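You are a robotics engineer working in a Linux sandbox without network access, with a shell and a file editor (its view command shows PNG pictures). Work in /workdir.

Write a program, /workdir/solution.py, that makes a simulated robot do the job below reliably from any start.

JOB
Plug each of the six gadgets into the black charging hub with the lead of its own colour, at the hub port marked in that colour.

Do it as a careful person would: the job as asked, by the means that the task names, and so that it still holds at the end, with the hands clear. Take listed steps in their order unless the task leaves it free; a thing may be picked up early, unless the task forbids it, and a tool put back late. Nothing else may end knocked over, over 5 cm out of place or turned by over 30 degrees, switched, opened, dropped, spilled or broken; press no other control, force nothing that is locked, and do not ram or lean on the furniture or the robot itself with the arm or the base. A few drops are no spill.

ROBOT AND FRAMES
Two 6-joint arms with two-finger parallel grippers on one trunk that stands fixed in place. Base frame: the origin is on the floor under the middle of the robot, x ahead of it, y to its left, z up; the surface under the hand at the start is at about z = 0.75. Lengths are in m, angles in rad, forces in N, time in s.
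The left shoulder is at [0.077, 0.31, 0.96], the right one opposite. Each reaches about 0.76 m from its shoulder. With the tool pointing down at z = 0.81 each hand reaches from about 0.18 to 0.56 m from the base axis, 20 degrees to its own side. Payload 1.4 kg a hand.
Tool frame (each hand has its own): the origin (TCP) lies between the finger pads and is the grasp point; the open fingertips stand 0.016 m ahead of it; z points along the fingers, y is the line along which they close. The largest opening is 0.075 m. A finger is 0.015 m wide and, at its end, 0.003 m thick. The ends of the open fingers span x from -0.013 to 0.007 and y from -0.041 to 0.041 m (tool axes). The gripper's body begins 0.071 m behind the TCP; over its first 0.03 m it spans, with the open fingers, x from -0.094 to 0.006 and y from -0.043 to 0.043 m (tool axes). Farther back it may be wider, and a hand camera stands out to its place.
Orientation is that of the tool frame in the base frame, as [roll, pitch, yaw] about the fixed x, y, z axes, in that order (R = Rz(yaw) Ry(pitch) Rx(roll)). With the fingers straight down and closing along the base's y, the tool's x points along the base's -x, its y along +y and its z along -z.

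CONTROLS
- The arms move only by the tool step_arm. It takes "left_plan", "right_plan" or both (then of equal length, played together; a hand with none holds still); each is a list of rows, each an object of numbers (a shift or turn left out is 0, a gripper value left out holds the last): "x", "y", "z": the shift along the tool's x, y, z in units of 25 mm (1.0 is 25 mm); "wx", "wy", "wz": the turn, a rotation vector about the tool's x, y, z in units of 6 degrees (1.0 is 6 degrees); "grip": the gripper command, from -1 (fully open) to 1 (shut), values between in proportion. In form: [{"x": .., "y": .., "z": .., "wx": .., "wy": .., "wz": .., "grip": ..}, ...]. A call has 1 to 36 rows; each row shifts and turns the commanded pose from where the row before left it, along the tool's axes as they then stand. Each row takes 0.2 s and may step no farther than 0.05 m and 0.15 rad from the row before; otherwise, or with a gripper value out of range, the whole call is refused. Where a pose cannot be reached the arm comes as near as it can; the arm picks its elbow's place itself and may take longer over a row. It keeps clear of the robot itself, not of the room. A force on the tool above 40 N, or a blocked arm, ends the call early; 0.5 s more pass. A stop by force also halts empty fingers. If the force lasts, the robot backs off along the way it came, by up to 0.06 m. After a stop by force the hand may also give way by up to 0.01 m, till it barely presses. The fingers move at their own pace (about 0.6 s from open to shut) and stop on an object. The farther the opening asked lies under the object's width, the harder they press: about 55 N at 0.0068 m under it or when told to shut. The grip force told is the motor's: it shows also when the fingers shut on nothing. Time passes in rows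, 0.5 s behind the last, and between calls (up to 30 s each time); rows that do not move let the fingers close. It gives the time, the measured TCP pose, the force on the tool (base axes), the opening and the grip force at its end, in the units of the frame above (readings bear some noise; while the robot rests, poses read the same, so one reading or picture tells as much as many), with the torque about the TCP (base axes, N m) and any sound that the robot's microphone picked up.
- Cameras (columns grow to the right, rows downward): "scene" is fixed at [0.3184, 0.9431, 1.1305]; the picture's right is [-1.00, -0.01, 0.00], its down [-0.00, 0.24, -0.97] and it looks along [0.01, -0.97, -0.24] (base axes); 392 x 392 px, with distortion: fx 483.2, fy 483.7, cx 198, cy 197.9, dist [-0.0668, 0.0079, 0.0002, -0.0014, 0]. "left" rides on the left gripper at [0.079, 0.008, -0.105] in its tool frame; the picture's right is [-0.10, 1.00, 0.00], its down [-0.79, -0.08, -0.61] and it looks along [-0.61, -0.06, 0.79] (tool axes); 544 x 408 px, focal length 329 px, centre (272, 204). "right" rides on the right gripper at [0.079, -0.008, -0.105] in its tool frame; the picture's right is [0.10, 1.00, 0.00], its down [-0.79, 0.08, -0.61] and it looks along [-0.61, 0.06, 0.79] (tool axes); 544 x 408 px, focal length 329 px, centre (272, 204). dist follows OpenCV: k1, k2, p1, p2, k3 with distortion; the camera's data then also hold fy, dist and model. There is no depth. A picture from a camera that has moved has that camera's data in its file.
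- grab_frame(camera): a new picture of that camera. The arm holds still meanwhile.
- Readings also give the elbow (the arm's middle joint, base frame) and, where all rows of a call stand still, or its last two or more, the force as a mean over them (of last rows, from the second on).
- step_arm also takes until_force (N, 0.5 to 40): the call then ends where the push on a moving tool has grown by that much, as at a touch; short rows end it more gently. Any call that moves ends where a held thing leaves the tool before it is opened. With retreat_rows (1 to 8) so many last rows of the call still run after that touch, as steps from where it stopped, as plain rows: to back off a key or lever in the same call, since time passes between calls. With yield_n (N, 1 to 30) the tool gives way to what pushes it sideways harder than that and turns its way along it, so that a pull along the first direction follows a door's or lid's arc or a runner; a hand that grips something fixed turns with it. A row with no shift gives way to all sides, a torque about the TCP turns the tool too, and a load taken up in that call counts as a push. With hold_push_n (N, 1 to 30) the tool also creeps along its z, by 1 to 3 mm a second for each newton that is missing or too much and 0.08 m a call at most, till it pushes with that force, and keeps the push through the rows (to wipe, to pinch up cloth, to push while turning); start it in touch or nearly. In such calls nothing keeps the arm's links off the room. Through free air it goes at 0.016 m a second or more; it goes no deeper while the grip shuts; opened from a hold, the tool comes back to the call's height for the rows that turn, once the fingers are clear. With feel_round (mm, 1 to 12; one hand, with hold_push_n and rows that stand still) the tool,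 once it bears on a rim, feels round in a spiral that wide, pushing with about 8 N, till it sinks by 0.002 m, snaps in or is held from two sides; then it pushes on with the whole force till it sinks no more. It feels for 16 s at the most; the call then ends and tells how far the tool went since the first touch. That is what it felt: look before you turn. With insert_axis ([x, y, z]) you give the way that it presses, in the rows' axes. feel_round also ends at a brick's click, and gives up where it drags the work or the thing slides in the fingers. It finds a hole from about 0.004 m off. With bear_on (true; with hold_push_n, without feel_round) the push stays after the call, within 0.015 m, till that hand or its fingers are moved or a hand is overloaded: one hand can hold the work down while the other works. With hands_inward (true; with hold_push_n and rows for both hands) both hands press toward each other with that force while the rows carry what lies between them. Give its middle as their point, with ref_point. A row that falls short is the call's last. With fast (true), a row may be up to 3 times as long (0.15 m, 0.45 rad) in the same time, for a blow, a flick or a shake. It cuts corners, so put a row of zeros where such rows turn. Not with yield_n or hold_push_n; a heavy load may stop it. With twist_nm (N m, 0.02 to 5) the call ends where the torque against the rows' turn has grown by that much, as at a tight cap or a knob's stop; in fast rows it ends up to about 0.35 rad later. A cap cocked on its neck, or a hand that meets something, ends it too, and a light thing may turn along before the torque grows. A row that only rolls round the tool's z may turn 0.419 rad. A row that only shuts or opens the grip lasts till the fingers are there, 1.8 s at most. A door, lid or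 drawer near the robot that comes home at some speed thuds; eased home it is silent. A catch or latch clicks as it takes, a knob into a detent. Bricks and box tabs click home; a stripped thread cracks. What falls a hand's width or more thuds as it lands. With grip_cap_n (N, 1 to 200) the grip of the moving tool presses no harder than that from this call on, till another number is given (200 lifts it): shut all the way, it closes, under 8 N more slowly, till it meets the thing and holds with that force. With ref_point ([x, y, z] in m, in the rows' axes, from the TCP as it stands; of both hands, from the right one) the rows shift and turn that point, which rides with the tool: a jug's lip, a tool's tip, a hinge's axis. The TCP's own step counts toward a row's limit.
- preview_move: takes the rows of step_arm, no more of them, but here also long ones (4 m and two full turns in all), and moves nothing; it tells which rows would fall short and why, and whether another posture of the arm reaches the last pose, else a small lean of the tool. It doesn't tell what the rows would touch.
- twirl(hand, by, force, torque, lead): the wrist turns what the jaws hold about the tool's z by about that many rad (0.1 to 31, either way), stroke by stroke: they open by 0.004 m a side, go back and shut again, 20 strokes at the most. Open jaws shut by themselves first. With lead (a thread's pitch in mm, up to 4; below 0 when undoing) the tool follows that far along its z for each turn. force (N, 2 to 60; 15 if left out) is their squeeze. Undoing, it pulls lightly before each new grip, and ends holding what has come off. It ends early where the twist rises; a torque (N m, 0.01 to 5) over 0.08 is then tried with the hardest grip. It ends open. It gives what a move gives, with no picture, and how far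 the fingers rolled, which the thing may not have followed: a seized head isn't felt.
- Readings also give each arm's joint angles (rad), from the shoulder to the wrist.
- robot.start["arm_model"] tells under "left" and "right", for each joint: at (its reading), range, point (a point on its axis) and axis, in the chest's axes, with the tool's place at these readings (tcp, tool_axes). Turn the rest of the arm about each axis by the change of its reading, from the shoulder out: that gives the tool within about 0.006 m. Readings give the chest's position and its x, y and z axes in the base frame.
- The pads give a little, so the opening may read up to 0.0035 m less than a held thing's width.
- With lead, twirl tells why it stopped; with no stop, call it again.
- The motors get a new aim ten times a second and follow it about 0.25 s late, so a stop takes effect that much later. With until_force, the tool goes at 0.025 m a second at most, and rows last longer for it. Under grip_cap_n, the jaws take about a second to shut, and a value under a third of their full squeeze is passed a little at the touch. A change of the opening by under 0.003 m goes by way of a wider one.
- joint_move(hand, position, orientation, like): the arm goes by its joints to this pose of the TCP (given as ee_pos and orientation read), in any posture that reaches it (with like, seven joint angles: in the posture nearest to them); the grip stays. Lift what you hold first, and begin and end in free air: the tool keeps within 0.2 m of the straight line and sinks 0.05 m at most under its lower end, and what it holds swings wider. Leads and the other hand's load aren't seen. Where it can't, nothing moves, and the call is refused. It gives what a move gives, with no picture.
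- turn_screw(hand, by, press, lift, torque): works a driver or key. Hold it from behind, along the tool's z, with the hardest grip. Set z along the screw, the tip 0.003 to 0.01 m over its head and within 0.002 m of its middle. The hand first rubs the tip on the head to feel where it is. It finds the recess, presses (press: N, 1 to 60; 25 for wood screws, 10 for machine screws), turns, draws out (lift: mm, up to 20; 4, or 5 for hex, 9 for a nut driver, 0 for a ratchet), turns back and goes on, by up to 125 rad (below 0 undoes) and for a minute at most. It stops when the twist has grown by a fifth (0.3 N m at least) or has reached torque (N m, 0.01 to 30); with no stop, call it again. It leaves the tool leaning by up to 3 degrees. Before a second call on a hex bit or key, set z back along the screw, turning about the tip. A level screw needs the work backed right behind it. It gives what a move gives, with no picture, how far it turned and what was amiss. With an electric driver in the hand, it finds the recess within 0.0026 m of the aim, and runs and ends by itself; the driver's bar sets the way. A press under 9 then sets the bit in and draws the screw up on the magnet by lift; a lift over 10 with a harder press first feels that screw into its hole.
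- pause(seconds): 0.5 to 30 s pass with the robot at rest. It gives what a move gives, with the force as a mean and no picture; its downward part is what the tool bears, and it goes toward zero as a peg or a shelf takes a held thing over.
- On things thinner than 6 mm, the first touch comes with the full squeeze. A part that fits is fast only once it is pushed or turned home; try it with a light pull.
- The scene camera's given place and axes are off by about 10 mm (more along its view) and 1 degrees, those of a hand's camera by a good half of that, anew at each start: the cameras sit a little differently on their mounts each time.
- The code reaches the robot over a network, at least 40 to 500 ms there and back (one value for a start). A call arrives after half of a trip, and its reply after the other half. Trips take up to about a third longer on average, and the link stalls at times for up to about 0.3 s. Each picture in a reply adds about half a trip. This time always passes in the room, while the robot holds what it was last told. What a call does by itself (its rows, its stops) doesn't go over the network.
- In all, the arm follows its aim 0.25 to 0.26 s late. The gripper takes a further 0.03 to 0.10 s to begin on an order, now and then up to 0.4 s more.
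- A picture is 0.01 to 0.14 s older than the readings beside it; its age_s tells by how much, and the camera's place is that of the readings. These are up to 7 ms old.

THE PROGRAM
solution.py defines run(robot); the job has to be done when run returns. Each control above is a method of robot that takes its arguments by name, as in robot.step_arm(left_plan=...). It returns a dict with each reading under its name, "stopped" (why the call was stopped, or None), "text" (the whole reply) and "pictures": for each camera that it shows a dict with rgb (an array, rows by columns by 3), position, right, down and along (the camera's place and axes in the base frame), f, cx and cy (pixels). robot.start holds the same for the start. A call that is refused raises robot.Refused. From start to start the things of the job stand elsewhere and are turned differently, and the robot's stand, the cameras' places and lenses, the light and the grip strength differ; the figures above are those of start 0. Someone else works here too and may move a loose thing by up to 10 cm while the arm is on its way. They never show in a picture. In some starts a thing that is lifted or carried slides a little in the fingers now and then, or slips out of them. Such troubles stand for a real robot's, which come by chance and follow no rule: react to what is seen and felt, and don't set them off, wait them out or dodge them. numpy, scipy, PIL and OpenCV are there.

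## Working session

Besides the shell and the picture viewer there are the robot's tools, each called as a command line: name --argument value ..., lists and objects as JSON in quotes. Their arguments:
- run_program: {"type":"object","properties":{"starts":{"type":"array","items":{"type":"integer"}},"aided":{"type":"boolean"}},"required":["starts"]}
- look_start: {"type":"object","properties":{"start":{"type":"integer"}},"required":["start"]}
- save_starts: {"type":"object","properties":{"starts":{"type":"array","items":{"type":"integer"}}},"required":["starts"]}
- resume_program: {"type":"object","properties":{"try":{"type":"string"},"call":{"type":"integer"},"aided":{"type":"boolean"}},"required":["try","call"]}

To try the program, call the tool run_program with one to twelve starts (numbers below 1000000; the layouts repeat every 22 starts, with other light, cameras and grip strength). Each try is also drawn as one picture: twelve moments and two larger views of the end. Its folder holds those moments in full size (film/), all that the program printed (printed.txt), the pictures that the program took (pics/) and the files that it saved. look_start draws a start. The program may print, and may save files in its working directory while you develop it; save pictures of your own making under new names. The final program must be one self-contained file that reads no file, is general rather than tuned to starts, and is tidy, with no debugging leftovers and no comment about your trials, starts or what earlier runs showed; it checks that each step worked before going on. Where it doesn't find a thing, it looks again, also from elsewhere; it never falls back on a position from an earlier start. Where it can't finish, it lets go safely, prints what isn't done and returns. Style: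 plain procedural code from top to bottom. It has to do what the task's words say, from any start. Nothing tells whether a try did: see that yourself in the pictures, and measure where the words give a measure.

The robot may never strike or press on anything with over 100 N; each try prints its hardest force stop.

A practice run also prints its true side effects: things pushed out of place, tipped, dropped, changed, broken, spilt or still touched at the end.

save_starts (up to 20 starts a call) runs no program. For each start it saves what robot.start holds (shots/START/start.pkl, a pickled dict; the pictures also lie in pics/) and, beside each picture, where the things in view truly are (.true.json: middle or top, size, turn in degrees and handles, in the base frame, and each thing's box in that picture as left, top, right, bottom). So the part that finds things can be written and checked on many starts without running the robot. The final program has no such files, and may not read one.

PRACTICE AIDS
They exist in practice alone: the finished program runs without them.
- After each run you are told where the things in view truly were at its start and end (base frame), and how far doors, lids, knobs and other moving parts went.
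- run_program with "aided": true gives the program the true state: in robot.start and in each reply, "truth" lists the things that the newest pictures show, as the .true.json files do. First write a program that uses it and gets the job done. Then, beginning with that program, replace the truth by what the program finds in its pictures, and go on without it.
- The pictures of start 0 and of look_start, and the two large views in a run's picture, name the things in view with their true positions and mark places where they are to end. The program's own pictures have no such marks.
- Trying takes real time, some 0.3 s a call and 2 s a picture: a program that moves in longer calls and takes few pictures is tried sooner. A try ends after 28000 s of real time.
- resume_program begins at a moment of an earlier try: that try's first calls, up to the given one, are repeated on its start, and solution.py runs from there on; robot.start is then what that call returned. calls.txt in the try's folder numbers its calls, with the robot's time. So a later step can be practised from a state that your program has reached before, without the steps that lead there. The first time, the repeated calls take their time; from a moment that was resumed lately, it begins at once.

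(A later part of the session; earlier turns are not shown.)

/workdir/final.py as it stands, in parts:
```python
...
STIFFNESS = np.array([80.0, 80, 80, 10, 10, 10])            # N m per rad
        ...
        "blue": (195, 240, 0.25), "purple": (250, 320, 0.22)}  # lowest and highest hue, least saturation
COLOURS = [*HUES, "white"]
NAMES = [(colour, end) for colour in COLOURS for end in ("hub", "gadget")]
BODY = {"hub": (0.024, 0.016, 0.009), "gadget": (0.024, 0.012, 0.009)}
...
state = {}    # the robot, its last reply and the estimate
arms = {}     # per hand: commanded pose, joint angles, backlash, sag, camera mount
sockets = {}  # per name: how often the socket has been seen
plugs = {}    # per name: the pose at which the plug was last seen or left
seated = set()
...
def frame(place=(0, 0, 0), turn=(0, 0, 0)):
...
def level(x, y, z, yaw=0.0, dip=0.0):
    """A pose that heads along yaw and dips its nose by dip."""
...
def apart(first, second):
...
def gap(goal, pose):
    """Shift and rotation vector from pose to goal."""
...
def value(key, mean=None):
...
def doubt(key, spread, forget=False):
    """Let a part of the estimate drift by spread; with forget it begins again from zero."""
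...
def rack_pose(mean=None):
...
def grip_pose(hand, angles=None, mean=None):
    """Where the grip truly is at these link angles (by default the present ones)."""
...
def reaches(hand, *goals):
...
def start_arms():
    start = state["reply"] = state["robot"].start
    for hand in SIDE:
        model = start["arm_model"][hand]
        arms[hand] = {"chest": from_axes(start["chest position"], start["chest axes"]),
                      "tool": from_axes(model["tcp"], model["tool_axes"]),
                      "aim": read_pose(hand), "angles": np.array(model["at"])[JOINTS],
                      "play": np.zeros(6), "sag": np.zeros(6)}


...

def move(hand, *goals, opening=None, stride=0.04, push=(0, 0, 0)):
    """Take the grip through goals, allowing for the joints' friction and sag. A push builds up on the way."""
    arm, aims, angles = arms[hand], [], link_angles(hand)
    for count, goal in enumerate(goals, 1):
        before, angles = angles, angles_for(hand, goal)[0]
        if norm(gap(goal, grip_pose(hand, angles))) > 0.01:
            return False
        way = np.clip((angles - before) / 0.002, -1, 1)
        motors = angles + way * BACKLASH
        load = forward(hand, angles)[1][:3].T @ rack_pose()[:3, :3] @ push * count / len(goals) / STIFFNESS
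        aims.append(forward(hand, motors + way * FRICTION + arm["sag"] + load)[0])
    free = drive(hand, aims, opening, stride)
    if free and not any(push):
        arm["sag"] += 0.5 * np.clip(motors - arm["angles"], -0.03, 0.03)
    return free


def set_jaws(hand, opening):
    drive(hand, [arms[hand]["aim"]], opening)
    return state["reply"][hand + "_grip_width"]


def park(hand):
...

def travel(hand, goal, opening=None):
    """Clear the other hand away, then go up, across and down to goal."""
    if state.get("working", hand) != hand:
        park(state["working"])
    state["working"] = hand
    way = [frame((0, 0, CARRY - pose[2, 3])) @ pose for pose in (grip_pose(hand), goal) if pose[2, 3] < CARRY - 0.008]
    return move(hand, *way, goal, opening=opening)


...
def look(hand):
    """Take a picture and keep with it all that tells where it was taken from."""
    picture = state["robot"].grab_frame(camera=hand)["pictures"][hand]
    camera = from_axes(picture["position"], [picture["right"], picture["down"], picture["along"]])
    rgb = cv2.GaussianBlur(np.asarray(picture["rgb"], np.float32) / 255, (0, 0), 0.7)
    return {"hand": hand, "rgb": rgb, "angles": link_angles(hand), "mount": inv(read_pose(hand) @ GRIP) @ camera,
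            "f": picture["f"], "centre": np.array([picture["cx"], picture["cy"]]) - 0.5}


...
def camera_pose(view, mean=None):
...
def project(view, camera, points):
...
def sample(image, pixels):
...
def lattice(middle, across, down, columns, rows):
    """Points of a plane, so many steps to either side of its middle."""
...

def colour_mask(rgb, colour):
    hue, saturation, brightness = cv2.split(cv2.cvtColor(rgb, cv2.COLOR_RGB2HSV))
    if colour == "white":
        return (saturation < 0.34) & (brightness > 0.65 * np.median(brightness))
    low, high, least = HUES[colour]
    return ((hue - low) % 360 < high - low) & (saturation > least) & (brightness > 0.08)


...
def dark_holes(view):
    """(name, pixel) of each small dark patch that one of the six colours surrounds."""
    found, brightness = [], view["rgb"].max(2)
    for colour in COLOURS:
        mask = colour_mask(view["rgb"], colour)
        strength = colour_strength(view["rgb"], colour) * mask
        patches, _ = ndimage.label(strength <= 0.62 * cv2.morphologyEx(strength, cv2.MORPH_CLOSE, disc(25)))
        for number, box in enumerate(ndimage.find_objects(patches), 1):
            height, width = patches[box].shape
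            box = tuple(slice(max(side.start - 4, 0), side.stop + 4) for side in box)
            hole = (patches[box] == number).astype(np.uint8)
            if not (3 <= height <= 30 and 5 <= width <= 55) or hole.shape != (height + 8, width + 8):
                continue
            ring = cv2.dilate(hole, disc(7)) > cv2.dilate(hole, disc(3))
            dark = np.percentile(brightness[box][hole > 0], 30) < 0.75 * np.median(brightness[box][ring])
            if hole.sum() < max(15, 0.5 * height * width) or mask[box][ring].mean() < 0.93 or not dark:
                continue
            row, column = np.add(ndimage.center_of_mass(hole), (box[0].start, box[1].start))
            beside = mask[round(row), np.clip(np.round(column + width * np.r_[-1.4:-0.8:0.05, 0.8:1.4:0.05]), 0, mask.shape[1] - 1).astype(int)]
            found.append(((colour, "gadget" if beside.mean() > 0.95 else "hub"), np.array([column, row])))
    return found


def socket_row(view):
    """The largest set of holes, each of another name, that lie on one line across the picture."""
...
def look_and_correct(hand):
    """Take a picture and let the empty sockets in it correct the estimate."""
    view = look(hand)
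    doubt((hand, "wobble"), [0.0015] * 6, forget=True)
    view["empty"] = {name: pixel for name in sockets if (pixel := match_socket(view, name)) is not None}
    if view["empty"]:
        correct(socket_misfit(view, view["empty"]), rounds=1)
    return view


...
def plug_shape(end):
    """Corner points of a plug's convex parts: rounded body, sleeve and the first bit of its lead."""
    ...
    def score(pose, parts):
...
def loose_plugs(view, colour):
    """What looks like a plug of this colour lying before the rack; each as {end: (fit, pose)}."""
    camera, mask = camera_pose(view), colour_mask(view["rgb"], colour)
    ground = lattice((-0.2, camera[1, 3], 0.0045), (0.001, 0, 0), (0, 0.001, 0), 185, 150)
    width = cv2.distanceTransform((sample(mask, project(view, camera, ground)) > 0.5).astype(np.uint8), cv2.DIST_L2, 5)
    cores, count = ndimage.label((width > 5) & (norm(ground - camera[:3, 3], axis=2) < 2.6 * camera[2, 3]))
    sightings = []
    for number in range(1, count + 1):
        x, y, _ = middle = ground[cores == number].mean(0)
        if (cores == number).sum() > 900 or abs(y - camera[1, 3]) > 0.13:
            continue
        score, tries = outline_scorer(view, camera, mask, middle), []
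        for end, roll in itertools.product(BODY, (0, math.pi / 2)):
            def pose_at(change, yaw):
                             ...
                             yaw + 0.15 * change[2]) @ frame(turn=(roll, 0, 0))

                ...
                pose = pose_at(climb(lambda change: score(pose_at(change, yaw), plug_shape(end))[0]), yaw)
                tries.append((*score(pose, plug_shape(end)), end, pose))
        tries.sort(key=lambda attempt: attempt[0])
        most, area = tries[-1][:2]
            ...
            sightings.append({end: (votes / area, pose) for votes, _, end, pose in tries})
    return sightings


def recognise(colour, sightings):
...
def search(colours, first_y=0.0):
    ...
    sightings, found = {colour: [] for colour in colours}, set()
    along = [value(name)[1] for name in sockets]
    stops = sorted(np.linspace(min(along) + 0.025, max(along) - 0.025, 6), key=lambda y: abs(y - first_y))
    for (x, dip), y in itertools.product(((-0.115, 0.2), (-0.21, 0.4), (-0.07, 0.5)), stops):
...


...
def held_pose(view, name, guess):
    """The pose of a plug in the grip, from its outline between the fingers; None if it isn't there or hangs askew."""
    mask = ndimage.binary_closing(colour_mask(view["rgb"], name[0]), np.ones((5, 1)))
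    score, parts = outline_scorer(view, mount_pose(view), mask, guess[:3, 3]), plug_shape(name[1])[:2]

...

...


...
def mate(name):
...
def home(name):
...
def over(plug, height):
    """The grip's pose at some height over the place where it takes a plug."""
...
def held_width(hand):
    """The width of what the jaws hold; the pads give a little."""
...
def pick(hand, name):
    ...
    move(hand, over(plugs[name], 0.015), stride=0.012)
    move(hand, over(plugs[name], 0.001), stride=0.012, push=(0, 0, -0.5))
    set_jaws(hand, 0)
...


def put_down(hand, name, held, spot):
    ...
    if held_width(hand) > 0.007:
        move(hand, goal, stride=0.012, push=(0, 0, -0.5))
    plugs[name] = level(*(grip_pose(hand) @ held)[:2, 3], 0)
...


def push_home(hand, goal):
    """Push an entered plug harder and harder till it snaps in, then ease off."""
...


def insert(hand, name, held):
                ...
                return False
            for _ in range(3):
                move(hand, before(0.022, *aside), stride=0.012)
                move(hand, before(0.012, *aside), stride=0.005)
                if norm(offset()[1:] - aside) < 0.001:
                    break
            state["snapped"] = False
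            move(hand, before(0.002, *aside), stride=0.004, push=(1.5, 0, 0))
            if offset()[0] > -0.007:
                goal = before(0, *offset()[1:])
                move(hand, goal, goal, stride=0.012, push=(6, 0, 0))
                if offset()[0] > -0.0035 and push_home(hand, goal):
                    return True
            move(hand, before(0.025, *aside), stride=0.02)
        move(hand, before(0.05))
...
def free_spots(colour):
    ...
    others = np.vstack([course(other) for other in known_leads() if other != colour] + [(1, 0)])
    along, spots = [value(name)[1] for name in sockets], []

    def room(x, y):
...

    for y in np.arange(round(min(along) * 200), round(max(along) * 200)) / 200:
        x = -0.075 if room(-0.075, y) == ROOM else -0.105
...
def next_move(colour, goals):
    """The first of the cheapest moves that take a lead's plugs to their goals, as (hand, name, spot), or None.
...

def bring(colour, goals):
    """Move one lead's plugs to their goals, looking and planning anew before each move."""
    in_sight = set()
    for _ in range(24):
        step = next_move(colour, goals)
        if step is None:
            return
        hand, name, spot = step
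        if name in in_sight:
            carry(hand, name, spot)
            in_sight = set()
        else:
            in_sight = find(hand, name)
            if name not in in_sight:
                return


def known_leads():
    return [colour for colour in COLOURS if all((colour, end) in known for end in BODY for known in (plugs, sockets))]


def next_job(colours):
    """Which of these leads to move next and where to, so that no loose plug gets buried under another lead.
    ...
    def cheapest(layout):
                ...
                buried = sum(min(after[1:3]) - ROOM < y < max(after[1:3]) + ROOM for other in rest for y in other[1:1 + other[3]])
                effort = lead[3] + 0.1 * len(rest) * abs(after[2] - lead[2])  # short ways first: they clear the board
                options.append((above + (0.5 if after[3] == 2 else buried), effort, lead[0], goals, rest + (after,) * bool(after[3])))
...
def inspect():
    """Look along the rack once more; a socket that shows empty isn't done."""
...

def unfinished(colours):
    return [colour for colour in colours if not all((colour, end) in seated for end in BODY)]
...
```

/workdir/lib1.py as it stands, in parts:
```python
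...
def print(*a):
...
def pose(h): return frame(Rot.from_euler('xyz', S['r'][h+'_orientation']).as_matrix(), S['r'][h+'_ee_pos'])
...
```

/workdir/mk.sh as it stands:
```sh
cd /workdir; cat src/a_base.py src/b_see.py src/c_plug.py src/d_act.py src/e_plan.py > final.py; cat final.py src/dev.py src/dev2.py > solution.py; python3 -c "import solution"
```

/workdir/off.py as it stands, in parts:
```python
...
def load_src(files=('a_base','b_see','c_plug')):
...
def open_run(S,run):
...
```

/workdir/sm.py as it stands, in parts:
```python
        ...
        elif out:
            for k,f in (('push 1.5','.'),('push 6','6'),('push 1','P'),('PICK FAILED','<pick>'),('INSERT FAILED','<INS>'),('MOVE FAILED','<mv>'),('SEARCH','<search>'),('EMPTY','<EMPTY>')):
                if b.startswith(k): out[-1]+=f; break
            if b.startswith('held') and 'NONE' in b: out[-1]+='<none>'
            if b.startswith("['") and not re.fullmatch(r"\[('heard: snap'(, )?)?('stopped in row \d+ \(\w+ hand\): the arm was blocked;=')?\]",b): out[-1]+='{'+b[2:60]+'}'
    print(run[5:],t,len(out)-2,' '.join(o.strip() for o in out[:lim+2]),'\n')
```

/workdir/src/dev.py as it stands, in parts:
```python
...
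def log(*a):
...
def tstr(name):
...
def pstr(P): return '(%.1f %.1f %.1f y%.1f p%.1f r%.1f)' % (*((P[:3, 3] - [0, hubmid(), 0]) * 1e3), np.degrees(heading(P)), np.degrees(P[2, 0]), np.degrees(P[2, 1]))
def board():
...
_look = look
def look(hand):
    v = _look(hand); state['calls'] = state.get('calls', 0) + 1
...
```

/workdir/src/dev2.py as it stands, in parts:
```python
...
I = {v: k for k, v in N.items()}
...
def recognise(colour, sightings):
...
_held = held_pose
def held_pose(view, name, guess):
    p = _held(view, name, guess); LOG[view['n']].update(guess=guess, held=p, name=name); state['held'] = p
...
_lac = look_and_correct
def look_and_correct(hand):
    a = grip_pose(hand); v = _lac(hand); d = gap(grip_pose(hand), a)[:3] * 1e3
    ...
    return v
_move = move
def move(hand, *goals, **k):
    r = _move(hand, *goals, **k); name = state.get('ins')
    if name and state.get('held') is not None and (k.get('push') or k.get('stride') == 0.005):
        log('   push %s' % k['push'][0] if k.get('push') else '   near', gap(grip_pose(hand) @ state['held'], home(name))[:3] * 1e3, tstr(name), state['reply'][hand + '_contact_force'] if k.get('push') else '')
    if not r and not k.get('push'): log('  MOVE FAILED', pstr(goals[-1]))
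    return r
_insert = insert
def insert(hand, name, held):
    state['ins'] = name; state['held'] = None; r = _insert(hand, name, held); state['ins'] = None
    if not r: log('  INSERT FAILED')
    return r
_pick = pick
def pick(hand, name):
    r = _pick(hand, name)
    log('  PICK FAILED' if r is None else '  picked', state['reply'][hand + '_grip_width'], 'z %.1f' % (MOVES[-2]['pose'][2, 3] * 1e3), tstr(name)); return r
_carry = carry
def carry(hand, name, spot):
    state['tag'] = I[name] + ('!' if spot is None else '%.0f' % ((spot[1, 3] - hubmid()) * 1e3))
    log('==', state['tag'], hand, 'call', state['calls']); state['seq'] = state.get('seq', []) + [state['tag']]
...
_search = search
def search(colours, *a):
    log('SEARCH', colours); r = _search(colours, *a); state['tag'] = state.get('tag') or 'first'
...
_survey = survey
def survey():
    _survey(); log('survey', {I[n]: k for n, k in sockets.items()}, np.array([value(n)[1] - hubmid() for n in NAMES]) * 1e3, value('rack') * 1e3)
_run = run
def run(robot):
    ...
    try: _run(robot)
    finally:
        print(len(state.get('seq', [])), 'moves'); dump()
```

```bash
cd /workdir && python3 - <<'E'
def sub(p,*pairs):
    s=open(p).read()
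    for a,b in pairs:
        if isinstance(a,tuple):
            i=s.index(a[0]); j=s.index(a[1],i) if a[1] else len(s); s=s[:i]+b+s[j:]
        else:
            assert a in s,(p,a); s=s.replace(a,b)
    open(p,'w').write(s)
open('ed.py','w').write('''def sub(p,*pairs):
    p='/workdir/src/'+p+'.py'; s=open(p).read()
    for a,b in pairs:
        if isinstance(a,tuple):
            i=s.index(a[0]); j=s.index(a[1],i) if a[1] else len(s); s=s[:i]+b+s[j:]
        else:
            assert a in s,(p,a); s=s.replace(a,b)
    open(p,'w').write(s)
''')
from ed import sub
sub('a_base',
(('HUES = ','COLOURS = '),'''BOARD = (0.33, 0.25, 0.19)                                  # pictures are balanced so that the board has this colour
HUES = {"red": (-20, 12, 0.33), "yellow": (39, 70, 0.42), "green": (72, 175, 0.17),
        "blue": (190, 240, 0.23), "purple": (248, 330, 0.17)}  # lowest and highest hue, least saturation
'''),
('stride=0.04, push=(0, 0, 0)):','stride=0.04, forces=()):'),
("and sag. A push builds up on the way.","and sag, and for the force to exert at each."),
('for count, goal in enumerate(goals, 1):','for goal, force in itertools.zip_longest(goals, forces, fillvalue=(0, 0, 0)):'),
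('@ push * count / len(goals) / STIFFNESS','@ force / STIFFNESS'),
('not any(push)','not forces'),
('"sag": np.zeros(6)}','"sag": np.zeros(6), "board": []}'),
('def set_jaws','''def press(hand, goal, *forces, stride=0.02):
    return move(hand, *[goal] * len(forces), stride=stride, forces=forces)


def set_jaws'''),
('def travel(','''def hand_on_side(goal):
    return "left" if (rack_pose() @ goal)[1, 3] > 0 else "right"


def travel('''))
sub('b_see',
('def look(hand):','def look(hand, at_board=False):'),
('''    return {"hand": hand, "rgb"''','''    if at_board:
        arms[hand]["board"].append(np.median(rgb[:len(rgb) // 3], axis=(0, 1)))
    rgb *= BOARD / np.median(arms[hand]["board"] or [BOARD], axis=0)
    return {"hand": hand, "rgb"'''),
('def colour_mask(rgb, colour):','def colour_mask(rgb, colour, dimmest_white=0.2):'),
('(saturation < 0.34) & (brightness > 0.65 * np.median(brightness))','(saturation < 0.3) & (rgb.min(2) > dimmest_white)'),
('brightness > 0.08','brightness > 0.06'),
('''            view = look(hand)
            seen = socket_row''','''            view = look(hand, at_board=True)
            seen = socket_row'''))
sub('c_plug',
(('    ground = lattice((-0.2','        score, tries'),'''    ahead = grip_pose(view["hand"], view["angles"])[1, 3]
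    ground = lattice((-0.2, ahead, 0.0045), (0.001, 0, 0), (0, 0.001, 0), 185, 150)
    width = cv2.distanceTransform((sample(mask, project(view, camera, ground)) > 0.5).astype(np.uint8), cv2.DIST_L2, 5)
    cores = (width > 5) & (norm(ground - camera[:3, 3], axis=2) < 2.6 * camera[2, 3])
    patches, count = ndimage.label(ndimage.binary_dilation(cores, iterations=2))
    sightings = []
    for number in range(1, count + 1):
        core = ground[cores & (patches == number)]
        x, y, _ = middle = core.mean(0)
        if len(core) > 900 or abs(y - ahead) > 0.13:
            continue
'''),
('colour_mask(view["rgb"], colour)\n','colour_mask(view["rgb"], colour, dimmest_white=0.3)\n'),
('''                tries.append((*score(pose, plug_shape(end)), end, pose))
''','''                votes, area = score(pose, plug_shape(end))
                unusual = 0.06 * (1 - pose[0, 0]) + 0.03 * roll  # most plugs lie flat and face the rack
                tries.append((votes - unusual * area, area, end, pose))
'''),
('''    return sightings

''','''    return distinct(sorted(sightings, key=lambda sighting: -max(fit for fit, _ in sighting.values())))


def distinct(sightings):
    return [sighting for count, sighting in enumerate(sightings)
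            if all(apart(sighting["hub"][1], earlier["hub"][1]) > 0.011 for earlier in sightings[:count])]

'''),
(('def search(','def held_pose'),'''def search(colours, first_y):
    """Look over the board, from first_y outwards, till the loose plugs of these leads are found. Gives their names."""
    wanted = {name for name in NAMES if name[0] in colours} - seated
    sightings = {colour: [] for colour in colours}
    stops = sorted(along_rack(6, 0.025), key=lambda y: abs(y - first_y))
    for (x, dip), y in itertools.product(((-0.115, 0.2), (-0.21, 0.4), (-0.07, 0.5)), stops):
        goal = level(x, y, 0.1, 0, dip)
        if travel(hand_on_side(goal), goal, opening=0.02):
            view = look_and_correct(hand_on_side(goal))
            sightings = {colour: distinct(sorted(earlier + loose_plugs(view, colour), key=best_fit, reverse=True))
                         for colour, earlier in sightings.items()}
        if all(sum(best_fit(each) > 0.75 for each in sightings[colour]) >= sum(name[0] == colour for name in wanted)
               for colour in colours):
            break
    return set().union(*(recognise(colour, sightings[colour]) for colour in colours))


def find(hand, name):
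    """Look for a plug where it was last, else all over the board. Gives the names of the plugs seen."""
    x, y = plugs[name][:2, 3]
    goal = level(x - 0.045, y, 0.075, 0, 0.1)
    hand = hand if reaches(hand, goal) else hand_on_side(goal)
    travel(hand, goal, opening=BODY[name[1]][1] + 0.012)
    seen = recognise(name[0], loose_plugs(look_and_correct(hand), name[0]))
    return seen if name in seen else search([name[0]], y)


'''),
('''    return distinct(sorted(sightings, key=lambda sighting: -max(fit for fit, _ in sighting.values())))


def distinct(sightings):
''','''    return distinct(sightings)


def best_fit(sighting):
    return max(fit for fit, _ in sighting.values())


def distinct(sightings):
    """Of the sightings of one place, keep the best."""
    sightings = sorted(sightings, key=best_fit, reverse=True)
'''),
('''{colour: distinct(sorted(earlier + loose_plugs(view, colour), key=best_fit, reverse=True))
                         for colour''','''{colour: distinct(earlier + loose_plugs(view, colour)) for colour'''),
('np.ones((5, 1))','np.ones((7, 1))'))
sub('b_see',('def look_and_correct','''def along_rack(count, margin):
    """Values of y spread evenly between the outermost sockets."""
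    places = [value(name)[1] for name in sockets]
    return np.linspace(min(places) + margin, max(places) - margin, count) if places else []


def look_and_correct'''))
sub('d_act',
('move(hand, over(plugs[name], 0.001), stride=0.012, push=(0, 0, -0.5))','press(hand, over(plugs[name], 0.001), (0, 0, -0.5), stride=0.012)'),
('move(hand, goal, stride=0.012, push=(0, 0, -0.5))','press(hand, goal, (0, 0, -0.5), stride=0.012)'),
(('def push_home','def carry'),'''def feel_for_socket(hand, target, above):
    """Set the plug's tip on the face above its socket and slide it down; tells whether it dropped in.

    target is the grip's pose with the plug home.
    """
    def offset():
        return gap(grip_pose(hand), target)[:3]

    for _ in range(3):
        move(hand, frame((-0.023, 0, above)) @ target, stride=0.015)
        move(hand, frame((-0.013, 0, above)) @ target, stride=0.005)
        if abs(offset()[1]) < 0.0007:
            break
    press(hand, frame((-0.006, 0, above)) @ target, (0, 0, 0), (5, 0, -0.5), (1.5, 0, -0.2), stride=0.012)
    face = offset()[0]
    for height in (-0.002, -0.005, -0.008):
        press(hand, frame((face, 0, height)) @ target, (1.5, 0, -0.2), stride=0.002)
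        if offset()[0] > face + 0.0013:
            return True
    return False


def push_home(hand, forces):
    """Push an entered plug with one force after another, rocking it, till it snaps in or the arm gives up.

    The push slopes down a little, or it would tip the gadget.
    """
    goal, ramp = frame((0.003, 0, 0.0005)) @ grip_pose(hand), [(4, 0, -0.8), (8, 0, -1.6)]
    for force in forces:
        rocking = [(force, y, z - 0.2 * force) for y, z in ((0, 0), (1, -1), (-1, -1), (-1, 1), (1, 1), (0, 0))]
        free, ramp = press(hand, goal, *ramp, *rocking, stride=0.03), []
        if state["snapped"] or not free:
            break
    press(hand, goal, *[(8, 0, -1.6)] * free, (4, 0, -1.5), (0, 0, -0.5))


def insert(hand, name, held):
    """Bring a held plug to its socket and push it home. Tells whether it snapped in."""
    def before(distance, y=0.0, z=0.0):
        return frame((-distance, y, z)) @ home(name) @ inv(held)

    travel(hand, before(0.035, math.copysign(0.022, plugs[mate(name)][1, 3] - value(name)[1]), 0.035))
    if held_width(hand) < 0.007:
        return False
    doubt(name, (0.0003, 0.0007, 0.0003))
    look_and_correct(hand)
    move(hand, before(0.05, 0, 0.025), before(0.05))
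    held, forces = held_pose(look_and_correct(hand), name, held), iter((10.5, 12.5, 15, 17, 19))
    for y, above in ((0, 3), (1.5, 3), (-1.5, 3), (0, 6), (3, 4), (-3, 4)):
        if held is None or held_width(hand) < 0.007:
            return False
        state["snapped"] = False
        if feel_for_socket(hand, before(0, y / 1000), above / 1000):
            push_home(hand, forces)
            doubt("rack", (0.0005, 0.0003, 0, 0.001))
        if state["snapped"]:
            return True
        move(hand, frame((-0.015, 0, 0)) @ grip_pose(hand), stride=0.015)
    doubt(name, (0.001, 0.002, 0.002))
    return False


'''))
sub('e_plan',
('''    along, spots = [value(name)[1] for name in sockets], []
''','''    spots = []
'''),
('np.arange(round(min(along) * 200), round(max(along) * 200)) / 200','along_rack(121, 0)'),
("effort = lead[3] + 0.1 * len(rest) * abs(after[2] - lead[2])","effort = lead[3] + 0.1 * sum(other[3] for other in rest) * abs(after[2] - lead[2])"),
(('def bring(','def known_leads'),'''def bring(colour, goals):
    """Move one lead's plugs to their goals, looking and planning anew before each move. Tells whether they got there."""
    in_sight = set()
    for _ in range(20):
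        step = next_move(colour, goals)
        if step is None:
            break
        hand, name, spot = step
        if name in in_sight:
            carry(hand, name, spot)
            in_sight = set()
        else:
            in_sight = find(hand, name)
            if name not in in_sight:
                break
    return all(name in seated or goal and goal[0] <= plugs[name][1, 3] <= goal[1]
               for name, goal in zip(itertools.product([colour], BODY), goals))


'''),
(('    along = [value(name)[1] for name in sockets]\n    for y in np.linspace(min(along) + 0.04','def unfinished'),'''    for y in along_rack(4, 0.04):
        goal = level(-0.09, y, 0.11)
        travel(hand_on_side(goal), goal, opening=0.02)
        seated.difference_update(look_and_correct(hand_on_side(goal))["empty"])


'''),
(('    survey()\n    search(COLOURS','    park(state'),'''    for _ in range(3):
        if len(sockets) < len(NAMES):
            survey()
        search(unfinished(COLOURS), grip_pose(state["working"])[1, 3])
        waiting = known_leads()
        while waiting := unfinished(waiting):
            colour, goals = next_job(waiting)
            if not bring(colour, goals):
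                waiting.remove(colour)
        inspect()
        if not unfinished(COLOURS):
            break
'''))
sub('dev2',
(('_move = move','_insert = insert'),'''_move = move
def move(hand, *goals, **k):
    r = _move(hand, *goals, **k); name = state.get('ins'); F = k.get('forces')
    if name and state.get('held') is not None and (F or k.get('stride') == 0.005):
        kind = 'near' if not F else 'slide' if k['stride'] == 0.002 else 'touch' if k['stride'] == 0.012 else 'ease' if F[-1][0] == 0 else 'push %s' % F[-1][0]
        log('   ' + kind, gap(grip_pose(hand) @ state['held'], home(name))[:3] * 1e3, tstr(name), state['reply'][hand + '_contact_force'] if F else '')
    if not r and not F: log('  MOVE FAILED', pstr(goals[-1]))
    return r
class Enough(Exception): pass
'''),
("    state['tag'] = I[name]","    if state['reply']['clock'] > 1400 or state.get('bad', 0) >= 5: raise Enough\n    state['tag'] = I[name]"),
("    if not r: log('  INSERT FAILED')","    if not r: log('  INSERT FAILED'); state['bad'] = state.get('bad', 0) + 1"),
("    r = _pick(hand, name)\n","    r = _pick(hand, name); state['bad'] = state.get('bad', 0) + (r is None)\n"),
("    finally:","    except Enough: print('CUT OFF')\n    finally:"))
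s=open('sm.py').read().replace("('push 1.5','.'),('push 6','6'),('push 1','P')","('touch','t'),('slide','.'),('push 1','P')").replace("if b.startswith(\"['\") and","if 'blocked' in b: out[-1]+='b'\n            if b.startswith(\"['\") and").replace("blocked;=","blocked[^']*;=")
open('sm.py','w').write(s)
E
sh mk.sh; python3 tp.py; cat > ts.py <<'E'
"""offline: replay the survey's socket rows and the first search with the present perception"""
import sys; sys.path.insert(0,'/workdir')
from off import *
S=load_src()
for run in sys.argv[1:]:
    L=open_run(S,run); G={}; cnt={}; bad=0; sg={c:[] for c in S.COLOURS}; S.plugs.clear()
    for n in range(40):
        v=view(S,L,n)
        if v['tag']: break
        if n<22: S.state['mean']=L['views'][24]['mean']
        if S.grip_pose(v['hand'],v['angles'])[2,3]>0.2: continue
        if 'empty' not in v: G.setdefault(v['hand'],[]).append(np.median(v['rgb'][:136],axis=(0,1)))
        v['rgb']*=S.BOARD/np.median(G[v['hand']],0)
        if 'empty' not in v:
            for k,p in S.socket_row(v).items():
                cnt[k]=cnt.get(k,0)+1; bad+=np.linalg.norm(S.project(v,S.camera_pose(v),S.value(k))-p)>3
        else: sg={c:S.distinct(e+S.loose_plugs(v,c)) for c,e in sg.items()}
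    m=np.mean([S.value(k)[1] for k in S.NAMES[::2]])
    for c in sg: S.recognise(c,sg[c])
    print(run[5:],sorted(cnt.values()),'bad',bad,[len(x) for x in sg.values()],'minfit %.2f'%min(S.best_fit(s) for x in sg.values() for s in x),[round((S.plugs[k][1,3]-m)*1e3) for k in S.NAMES if k in S.plugs])
E
python3 ts.py runs/017_*
```

```text
0.514 -0.015 21 4.5s 0.1s l:Ps0b l:Pu55b | l:Gu115b l:Gs! | l:Bs210 l:Bu175b l:Bs! l:Bu265 | r:Rs-35b r:Ru-70 l:Rs! l:Ru190 | r:Wu! r:Ws! | r:Ps! r:Pu! | r:Ys! l:Yu! | l:Gu! | l:Ru! | l:Bu! |
0.478 -0.064 21 4.6s 0.1s r:Ps0b l:Pu55b | l:Gu115b l:Gs! | l:Bs210 l:Bu175b l:Bs! l:Bu265 | r:Rs-35b r:Ru-70 l:Rs! l:Ru190 | r:Wu! r:Ws! | r:Ps! r:Pu! | r:Ys! r:Yu! | r:Gu! | l:Ru! | l:Bu! |
0.54 0.096 22 4.7s 0.1s l:Ps0b l:Pu55b | l:Gu115b l:Gs! | l:Bs210 l:Bu175b l:Bs! l:Bu265 | r:Rs-35b r:Ru-70 l:Rs! l:Ru190 | l:Wu! r:Ws! | r:Ps! l:Pu! | l:Ys-30b l:Yu! r:Ys! | l:Gu! | l:Ru! | l:Bu! |
0.545 -0.061 23 4.7s 0.1s r:Ps0b l:Pu55b | l:Gu115b l:Gs! | l:Bs210 r:Bu-30b l:Bu175b l:Bs! l:Bu265 | r:Rs-30b r:Ru-65 l:Rs! r:Ru-30b l:Ru190 | r:Wu! r:Ws! | r:Ps! r:Pu! | r:Ys! r:Yu! | r:Gu! | l:Ru! | l:Bu! |
0.474 0.136 21 4.4s 0.1s l:Ps0b l:Pu55b | l:Gu115b l:Gs! | l:Bs210 l:Bu175b l:Bs! l:Bu265 | l:Rs-35b r:Ru-70 l:Rs! l:Ru190 | l:Wu! r:Ws! | r:Ps! l:Pu! | l:Ys! l:Yu! | l:Gu! | l:Ru! | l:Bu! |
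0.533 -0.065 22 4.5s 0.1s r:Ps0b l:Pu55b | l:Gu115b l:Gs! | l:Bs200 r:Bu165b l:Bs! l:Bu265 | r:Rs-35b r:Ru-70 l:Rs! r:Ru165b l:Ru190 | r:Wu! r:Ws! | r:Ps! r:Pu! | r:Ys! r:Yu! | r:Gu! | l:Ru! | l:Bu! |
017_start0 [6, 7, 9, 9, 9, 11, 11, 12, 13, 13, 14, 16] bad 0 [2, 2, 2, 2, 2, 2] minfit 0.92 [-300, -250, 80, 30, 250, 300, -80, -30, 190, 140, -139, -190]
017_start15 [4, 6, 7, 8, 9, 9, 11, 11, 11, 13, 13, 14] bad 0 [2, 2, 2, 2, 2, 2] minfit 0.91 [-301, -250, 81, 30, 250, 301, -80, -31, 191, 140, -139, -190]
017_start16 [3, 5, 8, 8, 9, 9, 10, 11, 13, 13, 13, 15] bad 2 [2, 2, 2, 2, 2, 3] minfit 0.89 [-301, -251, 80, 30, 250, 301, -81, -30, 190, 140, -142, -191]
017_start18 [7, 7, 7, 9, 9, 10, 11, 13, 13, 13, 16, 16] bad 0 [2, 2, 2, 2, 2, 2] minfit 0.88 [-299, -249, 80, 30, 249, 300, -80, -30, 190, 140, -139, -190]
017_start2 [4, 7, 8, 8, 9, 9, 11, 13, 13, 13, 15, 15] bad 0 [2, 2, 2, 2, 2, 2] minfit 0.87 [-301, -250, 81, 30, 250, 301, -80, -30, 190, 142, -141, -190]
017_start21 [4, 5, 8, 8, 9, 9, 11, 11, 13, 13, 13, 15] bad 0 [2, 2, 2, 2, 2, 2] minfit 0.91 [-300, -249, 78, 30, 249, 300, -80, -29, 190, 140, -141, -190]
017_start3 [3, 5, 7, 8, 9, 11, 12, 12, 13, 14, 15, 16] bad 0 [2, 2, 2, 2, 2, 2] minfit 0.91 [-301, -250, 80, 30, 250, 300, -80, -30, 190, 140, -141, -190]
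017_start5 [5, 8, 9, 9, 9, 10, 12, 12, 12, 13, 15, 16] bad 2 [2, 2, 2, 2, 2, 2] minfit 0.94 [-301, -250, 79, 32, 250, 301, -80, -29, 191, 140, -139, -191]
```

```bash
cd /workdir && ls && cat mk.sh && wc -l src/*.py && cat src/a_base.py
```

```text
an0.py
an1.py
an2.py
an3.py
ba0.py
crop.py
d0.py
d1.py
d2.py
d3.py
d4.py
d5.py
d6.py
d7.py
d8.py
det.pkl
e1.py
e2.py
ed.py
f.sh
final.py
held.pkl
kin.py
layouts.pkl
lib0.py
lib1.py
mc.py
mk.sh
mont.py
mr.py
off.py
pics
pl.py
plot.py
runs
shots
sm.py
solution.py
src
start0
tp.py
ts.py
v
vis.py
w1.py
w2.py
w3.py
w4.py
w5.py
cd /workdir; cat src/a_base.py src/b_see.py src/c_plug.py src/d_act.py src/e_plan.py > final.py; cat final.py src/dev.py src/dev2.py > solution.py; python3 -c "import solution"
  282 src/a_base.py
  174 src/b_see.py
  139 src/c_plug.py
  133 src/d_act.py
   42 src/dev.py
   65 src/dev2.py
  161 src/e_plan.py
   24 src/t_run.py
 1020 total
"""Plug six gadgets into the charging hub, each with the lead and at the port of its colour.

Places are given in the rack's frame: x = 0 in the face that holds the sockets (x points into them),
y along that face, z = 0 on the board. A hand's pose is that of its "grip": the point between the lowest
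corners of the fingertips, with x along a plug that it holds. A plug and its socket share one name,
(colour, "hub") or (colour, "gadget").
"""
import functools
import itertools
import math

import cv2
import numpy as np
from numpy.linalg import inv, norm
from scipy import ndimage
from scipy.spatial.transform import Rotation

# Arms
SIDE = {"right": -1, "left": 1}
JOINTS = [0, 1, 3, 4, 5, 6]
STIFFNESS = np.array([80.0, 80, 80, 10, 10, 10])            # N m per rad
FRICTION = np.array([3, 8, 8, 6, 5, 4]) * 1e-3              # rad by which a moving joint trails its aim
BACKLASH = np.array([2.3, 0.5, 0.1, 0.1, 1.0, 0.6]) * 1e-3  # rad by which a link trails its motor
TILT = math.radians(30)                                     # the fingers lean forward by this much
FINGERTIP = (0.007, 0.0, 0.016)                             # the grip's origin in the tool frame
WIDEST = 0.075

# Plugs and sockets
BOARD = (0.33, 0.25, 0.19)                                  # pictures are balanced so that the board has this colour
HUES = {"red": (-20, 12, 0.33), "yellow": (39, 70, 0.42), "green": (72, 175, 0.17),
        "blue": (190, 240, 0.23), "purple": (248, 330, 0.17)}  # lowest and highest hue, least saturation
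COLOURS = [*HUES, "white"]
NAMES = [(colour, end) for colour in COLOURS for end in ("hub", "gadget")]
BODY = {"hub": (0.024, 0.016, 0.009), "gadget": (0.024, 0.012, 0.009)}
PORT_HEIGHT = 0.038
SEATED = -0.012                                             # x of the middle of a plug that is home
PINCH = 0.010                                               # the grip lies this far behind a plug's middle
CARRY = 0.068                                               # height of the grip on its way across
LEAD = 0.42                                                 # length of a lead from tip to tip
BESIDE = 0.038                                              # how far apart the two plugs of a lead are laid
ROOM = 0.03                                                 # what the fingers need to either side of a plug

state = {}    # the robot, its last reply and the estimate
arms = {}     # per hand: commanded pose, joint angles, backlash, sag, camera mount
sockets = {}  # per name: how often the socket has been seen
plugs = {}    # per name: the pose at which the plug was last seen or left
seated = set()
pile = []     # the leads that have been moved, the uppermost last


# ---------------------------------------------------------------- geometry

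def frame(place=(0, 0, 0), turn=(0, 0, 0)):
    pose = np.eye(4)
    pose[:3, :3] = cv2.Rodrigues(np.array(turn, float))[0]
    pose[:3, 3] = place
    return pose


def level(x, y, z, yaw=0.0, dip=0.0):
    """A pose that heads along yaw and dips its nose by dip."""
    return frame((x, y, z), (0, 0, yaw)) @ frame(turn=(0, dip, 0))


def heading(pose):
    return math.atan2(pose[1, 0], pose[0, 0])


def carried(pose, points):
    return np.asarray(points) @ pose[:3, :3].T + pose[:3, 3]


def apart(first, second):
    return norm(first[:2, 3] - second[:2, 3])


def gap(goal, pose):
    """Shift and rotation vector from pose to goal."""
    return np.r_[goal[:3, 3] - pose[:3, 3], Rotation.from_matrix(goal[:3, :3] @ pose[:3, :3].T).as_rotvec()]


def from_axes(place, axes):
    return frame(place, Rotation.from_matrix(np.array(axes).T).as_rotvec())


GRIP = frame(FINGERTIP, (0, TILT - math.pi, 0))


# ---------------------------------------------------------------- the estimate of arms and rack

def start_estimate():
    """Set up one Gaussian estimate of each arm's errors, the rack's pose and the sockets' places."""
    parts = {"rack": ([0.5, 0, 0.765, 0], [0.1, 1e-5, 0.015, 0.15])}
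    for hand in SIDE:
        parts[hand, "zero"] = ([0] * 6, [0.015] * 3 + [0.05] * 3)
        parts[hand, "wobble"] = ([0] * 6, [1e-6] * 6)
        parts[hand, "flex"] = ([0, 0.03, 0, 0, 0, 0], [0.02] * 3 + [0.05] * 3)
        parts[hand, "base"] = ([0] * 6, [0.01, 0.005, 0.005, 0.005, 0.005, 0.001])
        parts[hand, "camera"] = ([0] * 6, [0.007] * 3 + [0.009] * 3)
    for name in NAMES:
        parts[name] = ([0, 0, PORT_HEIGHT], [0.0004, 0.5, 0.0002])
    ends = np.cumsum([len(mean) for mean, _ in parts.values()])
    state["slot"] = {key: slice(end - len(parts[key][0]), end) for key, end in zip(parts, ends)}
    state["mean"] = np.concatenate([mean for mean, _ in parts.values()]).astype(float)
    state["cov"] = np.diag(np.concatenate([spread for _, spread in parts.values()]) ** 2)


def value(key, mean=None):
    return (state["mean"] if mean is None else mean)[state["slot"][key]]


def correct(misfit, prior=None, rounds=3):
    """Iterated Kalman step. misfit(mean) is in units of its noise; large entries count less."""
    before, cov = prior or (state["mean"], state["cov"])
    mean = state["mean"]
    for _ in range(rounds):
        error = misfit(mean)
        slope = np.array([misfit(mean + step) - error for step in 1e-6 * np.eye(len(mean))]).T * 1e6
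        surprise = error + slope @ (before - mean)
        noise = np.ones(len(error))
        for _ in range(5):
            gain = np.linalg.solve(slope @ cov @ slope.T + np.diag(noise), slope @ cov).T
            noise = 1 + ((surprise - slope @ gain @ surprise) / 2) ** 2
        mean = before - gain @ surprise
    cov = cov - gain @ slope @ cov
    state["mean"], state["cov"] = mean, (cov + cov.T) / 2


def doubt(key, spread, forget=False):
    """Let a part of the estimate drift by spread; with forget it begins again from zero."""
    slot = state["slot"][key]
    if forget:
        state["mean"][slot] = state["cov"][slot] = state["cov"][:, slot] = 0
    state["cov"][slot, slot] += np.diag(np.square(spread))


# ---------------------------------------------------------------- arm model

def forward(hand, angles):
    """Tool pose in the base frame and its Jacobian, as the motors reckon them."""
    model = state["robot"].start["arm_model"][hand]
    pose, points, axes = arms[hand]["chest"], [], []
    for joint, angle in zip(JOINTS, angles):
        point, axis = np.array(model["point"][joint]), np.array(model["axis"][joint])
        points.append(carried(pose, point))
        axes.append(pose[:3, :3] @ axis)
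        step = frame(turn=axis * (angle - model["at"][joint]))
        step[:3, 3] = point - step[:3, :3] @ point
        pose = pose @ step
    pose = pose @ arms[hand]["tool"]
    return pose, np.hstack([np.cross(axes, pose[:3, 3] - np.array(points)), axes]).T


def rack_pose(mean=None):
    return level(*value("rack", mean))


def link_angles(hand):
    return arms[hand]["angles"] - arms[hand]["play"]


def grip_pose(hand, angles=None, mean=None):
    """Where the grip truly is at these link angles (by default the present ones)."""
    angles = link_angles(hand) if angles is None else angles
    droop = -value((hand, "flex"), mean) * forward(hand, angles)[1][2]
    tool = forward(hand, angles + value((hand, "zero"), mean) + value((hand, "wobble"), mean) + droop)[0]
    return frame(*value((hand, "base"), mean).reshape(2, 3)) @ inv(rack_pose(mean)) @ tool @ GRIP


def solve(hand, goal, pose_at, angles):
    """The angles at which pose_at(angles) is goal (base frame), and whether the arm has room there."""
    for _ in range(25):
        error = gap(goal, pose_at(angles))
        if norm(error) < 1e-5:
            break
        jacobian = forward(hand, angles)[1]
        step = np.linalg.solve(jacobian.T @ jacobian + 1e-5 * np.eye(6), jacobian.T @ error)
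        angles = angles + step / max(1, norm(step) / 0.4)
    low, high = np.array(state["robot"].start["arm_model"][hand]["range"])[JOINTS].T
    return angles, norm(error) < 1e-3 and angles[2] > 0.5 and min(*(angles - low), *(high - angles)) > 0.08


def angles_for(hand, goal):
    rack = rack_pose()
    return solve(hand, rack @ goal, lambda angles: rack @ grip_pose(hand, angles), np.array([0, 0.6, 1.9, 0.1, 1.57, 0]))


def reaches(hand, *goals):
    return all(angles_for(hand, goal)[1] for goal in goals)


# ---------------------------------------------------------------- moving

def read_pose(hand):
    reply = state["reply"]
    return frame(reply[hand + "_ee_pos"], Rotation.from_euler("xyz", reply[hand + "_orientation"]).as_rotvec())


def start_arms():
    start = state["reply"] = state["robot"].start
    for hand in SIDE:
        model = start["arm_model"][hand]
        arms[hand] = {"chest": from_axes(start["chest position"], start["chest axes"]),
                      "tool": from_axes(model["tcp"], model["tool_axes"]),
                      "aim": read_pose(hand), "angles": np.array(model["at"])[JOINTS],
                      "play": np.zeros(6), "sag": np.zeros(6), "board": []}


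def drive(hand, aims, opening=None, stride=0.04):
    """Lead the commanded tool pose through aims. Tells whether the arm went unhindered."""
    arm, rows = arms[hand], []
    for aim in aims:
        first, way = arm["aim"], gap(aim, arm["aim"])
        length = max(norm(way[:3]), norm(way[3:]) * 0.3, 1e-6)
        parts = list(np.linspace(0, 1, math.ceil(length / stride) + 1))
        while aim is aims[-1] and (1 - parts[-2]) * length > 0.0025:  # ease out, or the arm swings past
            parts.insert(-1, 1 - 0.35 * (1 - parts[-2]))
        for part in parts[1:]:
            pose = frame(turn=way[3:] * part) @ first
            pose[:3, 3] = first[:3, 3] + way[:3] * part
            step = gap(inv(arm["aim"]) @ pose, np.eye(4)) / np.repeat([0.025, math.radians(6)], 3)
            rows.append(dict(zip(("x", "y", "z", "wx", "wy", "wz"), step.tolist())))
            arm["aim"] = pose
    if opening is not None:
        rows[0]["grip"] = 1 - 2 * opening / WIDEST
    for first in range(0, len(rows), 36):
        reply = state["reply"] = state["robot"].step_arm(**{hand + "_plan": rows[first:first + 36]})
        state["snapped"] = state.get("snapped") or "snap" in reply["text"]
        hindered = bool(reply["stopped"]) or "out of reach" in reply["text"]
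        if hindered:
            arm["aim"] = read_pose(hand)
            break
    angles = np.array(reply[hand + "_joint angles"])[JOINTS]
    angles = solve(hand, read_pose(hand), lambda at: forward(hand, at)[0], angles)[0]
    arm["play"] = np.clip(arm["play"] + angles - arm["angles"], -BACKLASH, BACKLASH)
    arm["angles"] = angles
    return not hindered


def move(hand, *goals, opening=None, stride=0.04, forces=()):
    """Take the grip through goals, allowing for the joints' friction and sag, and for the force to exert at each."""
    arm, aims, angles = arms[hand], [], link_angles(hand)
    for goal, force in itertools.zip_longest(goals, forces, fillvalue=(0, 0, 0)):
        before, angles = angles, angles_for(hand, goal)[0]
        if norm(gap(goal, grip_pose(hand, angles))) > 0.01:
            return False
        way = np.clip((angles - before) / 0.002, -1, 1)
        motors = angles + way * BACKLASH
        load = forward(hand, angles)[1][:3].T @ rack_pose()[:3, :3] @ force / STIFFNESS
        aims.append(forward(hand, motors + way * FRICTION + arm["sag"] + load)[0])
    free = drive(hand, aims, opening, stride)
    if free and not forces:
        arm["sag"] += 0.5 * np.clip(motors - arm["angles"], -0.03, 0.03)
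    return free


def press(hand, goal, *forces, stride=0.02):
    return move(hand, *[goal] * len(forces), stride=stride, forces=forces)


def set_jaws(hand, opening):
    drive(hand, [arms[hand]["aim"]], opening)
    return state["reply"][hand + "_grip_width"]


def park(hand):
    move(hand, inv(rack_pose()) @ level(0.34, 0.42 * SIDE[hand], 0.97))


def hand_on_side(goal):
    return "left" if (rack_pose() @ goal)[1, 3] > 0 else "right"


def travel(hand, goal, opening=None):
    """Clear the other hand away, then go up, across and down to goal."""
    if state.get("working", hand) != hand:
        park(state["working"])
    state["working"] = hand
    way = [frame((0, 0, CARRY - pose[2, 3])) @ pose for pose in (grip_pose(hand), goal) if pose[2, 3] < CARRY - 0.008]
    return move(hand, *way, goal, opening=opening)
```

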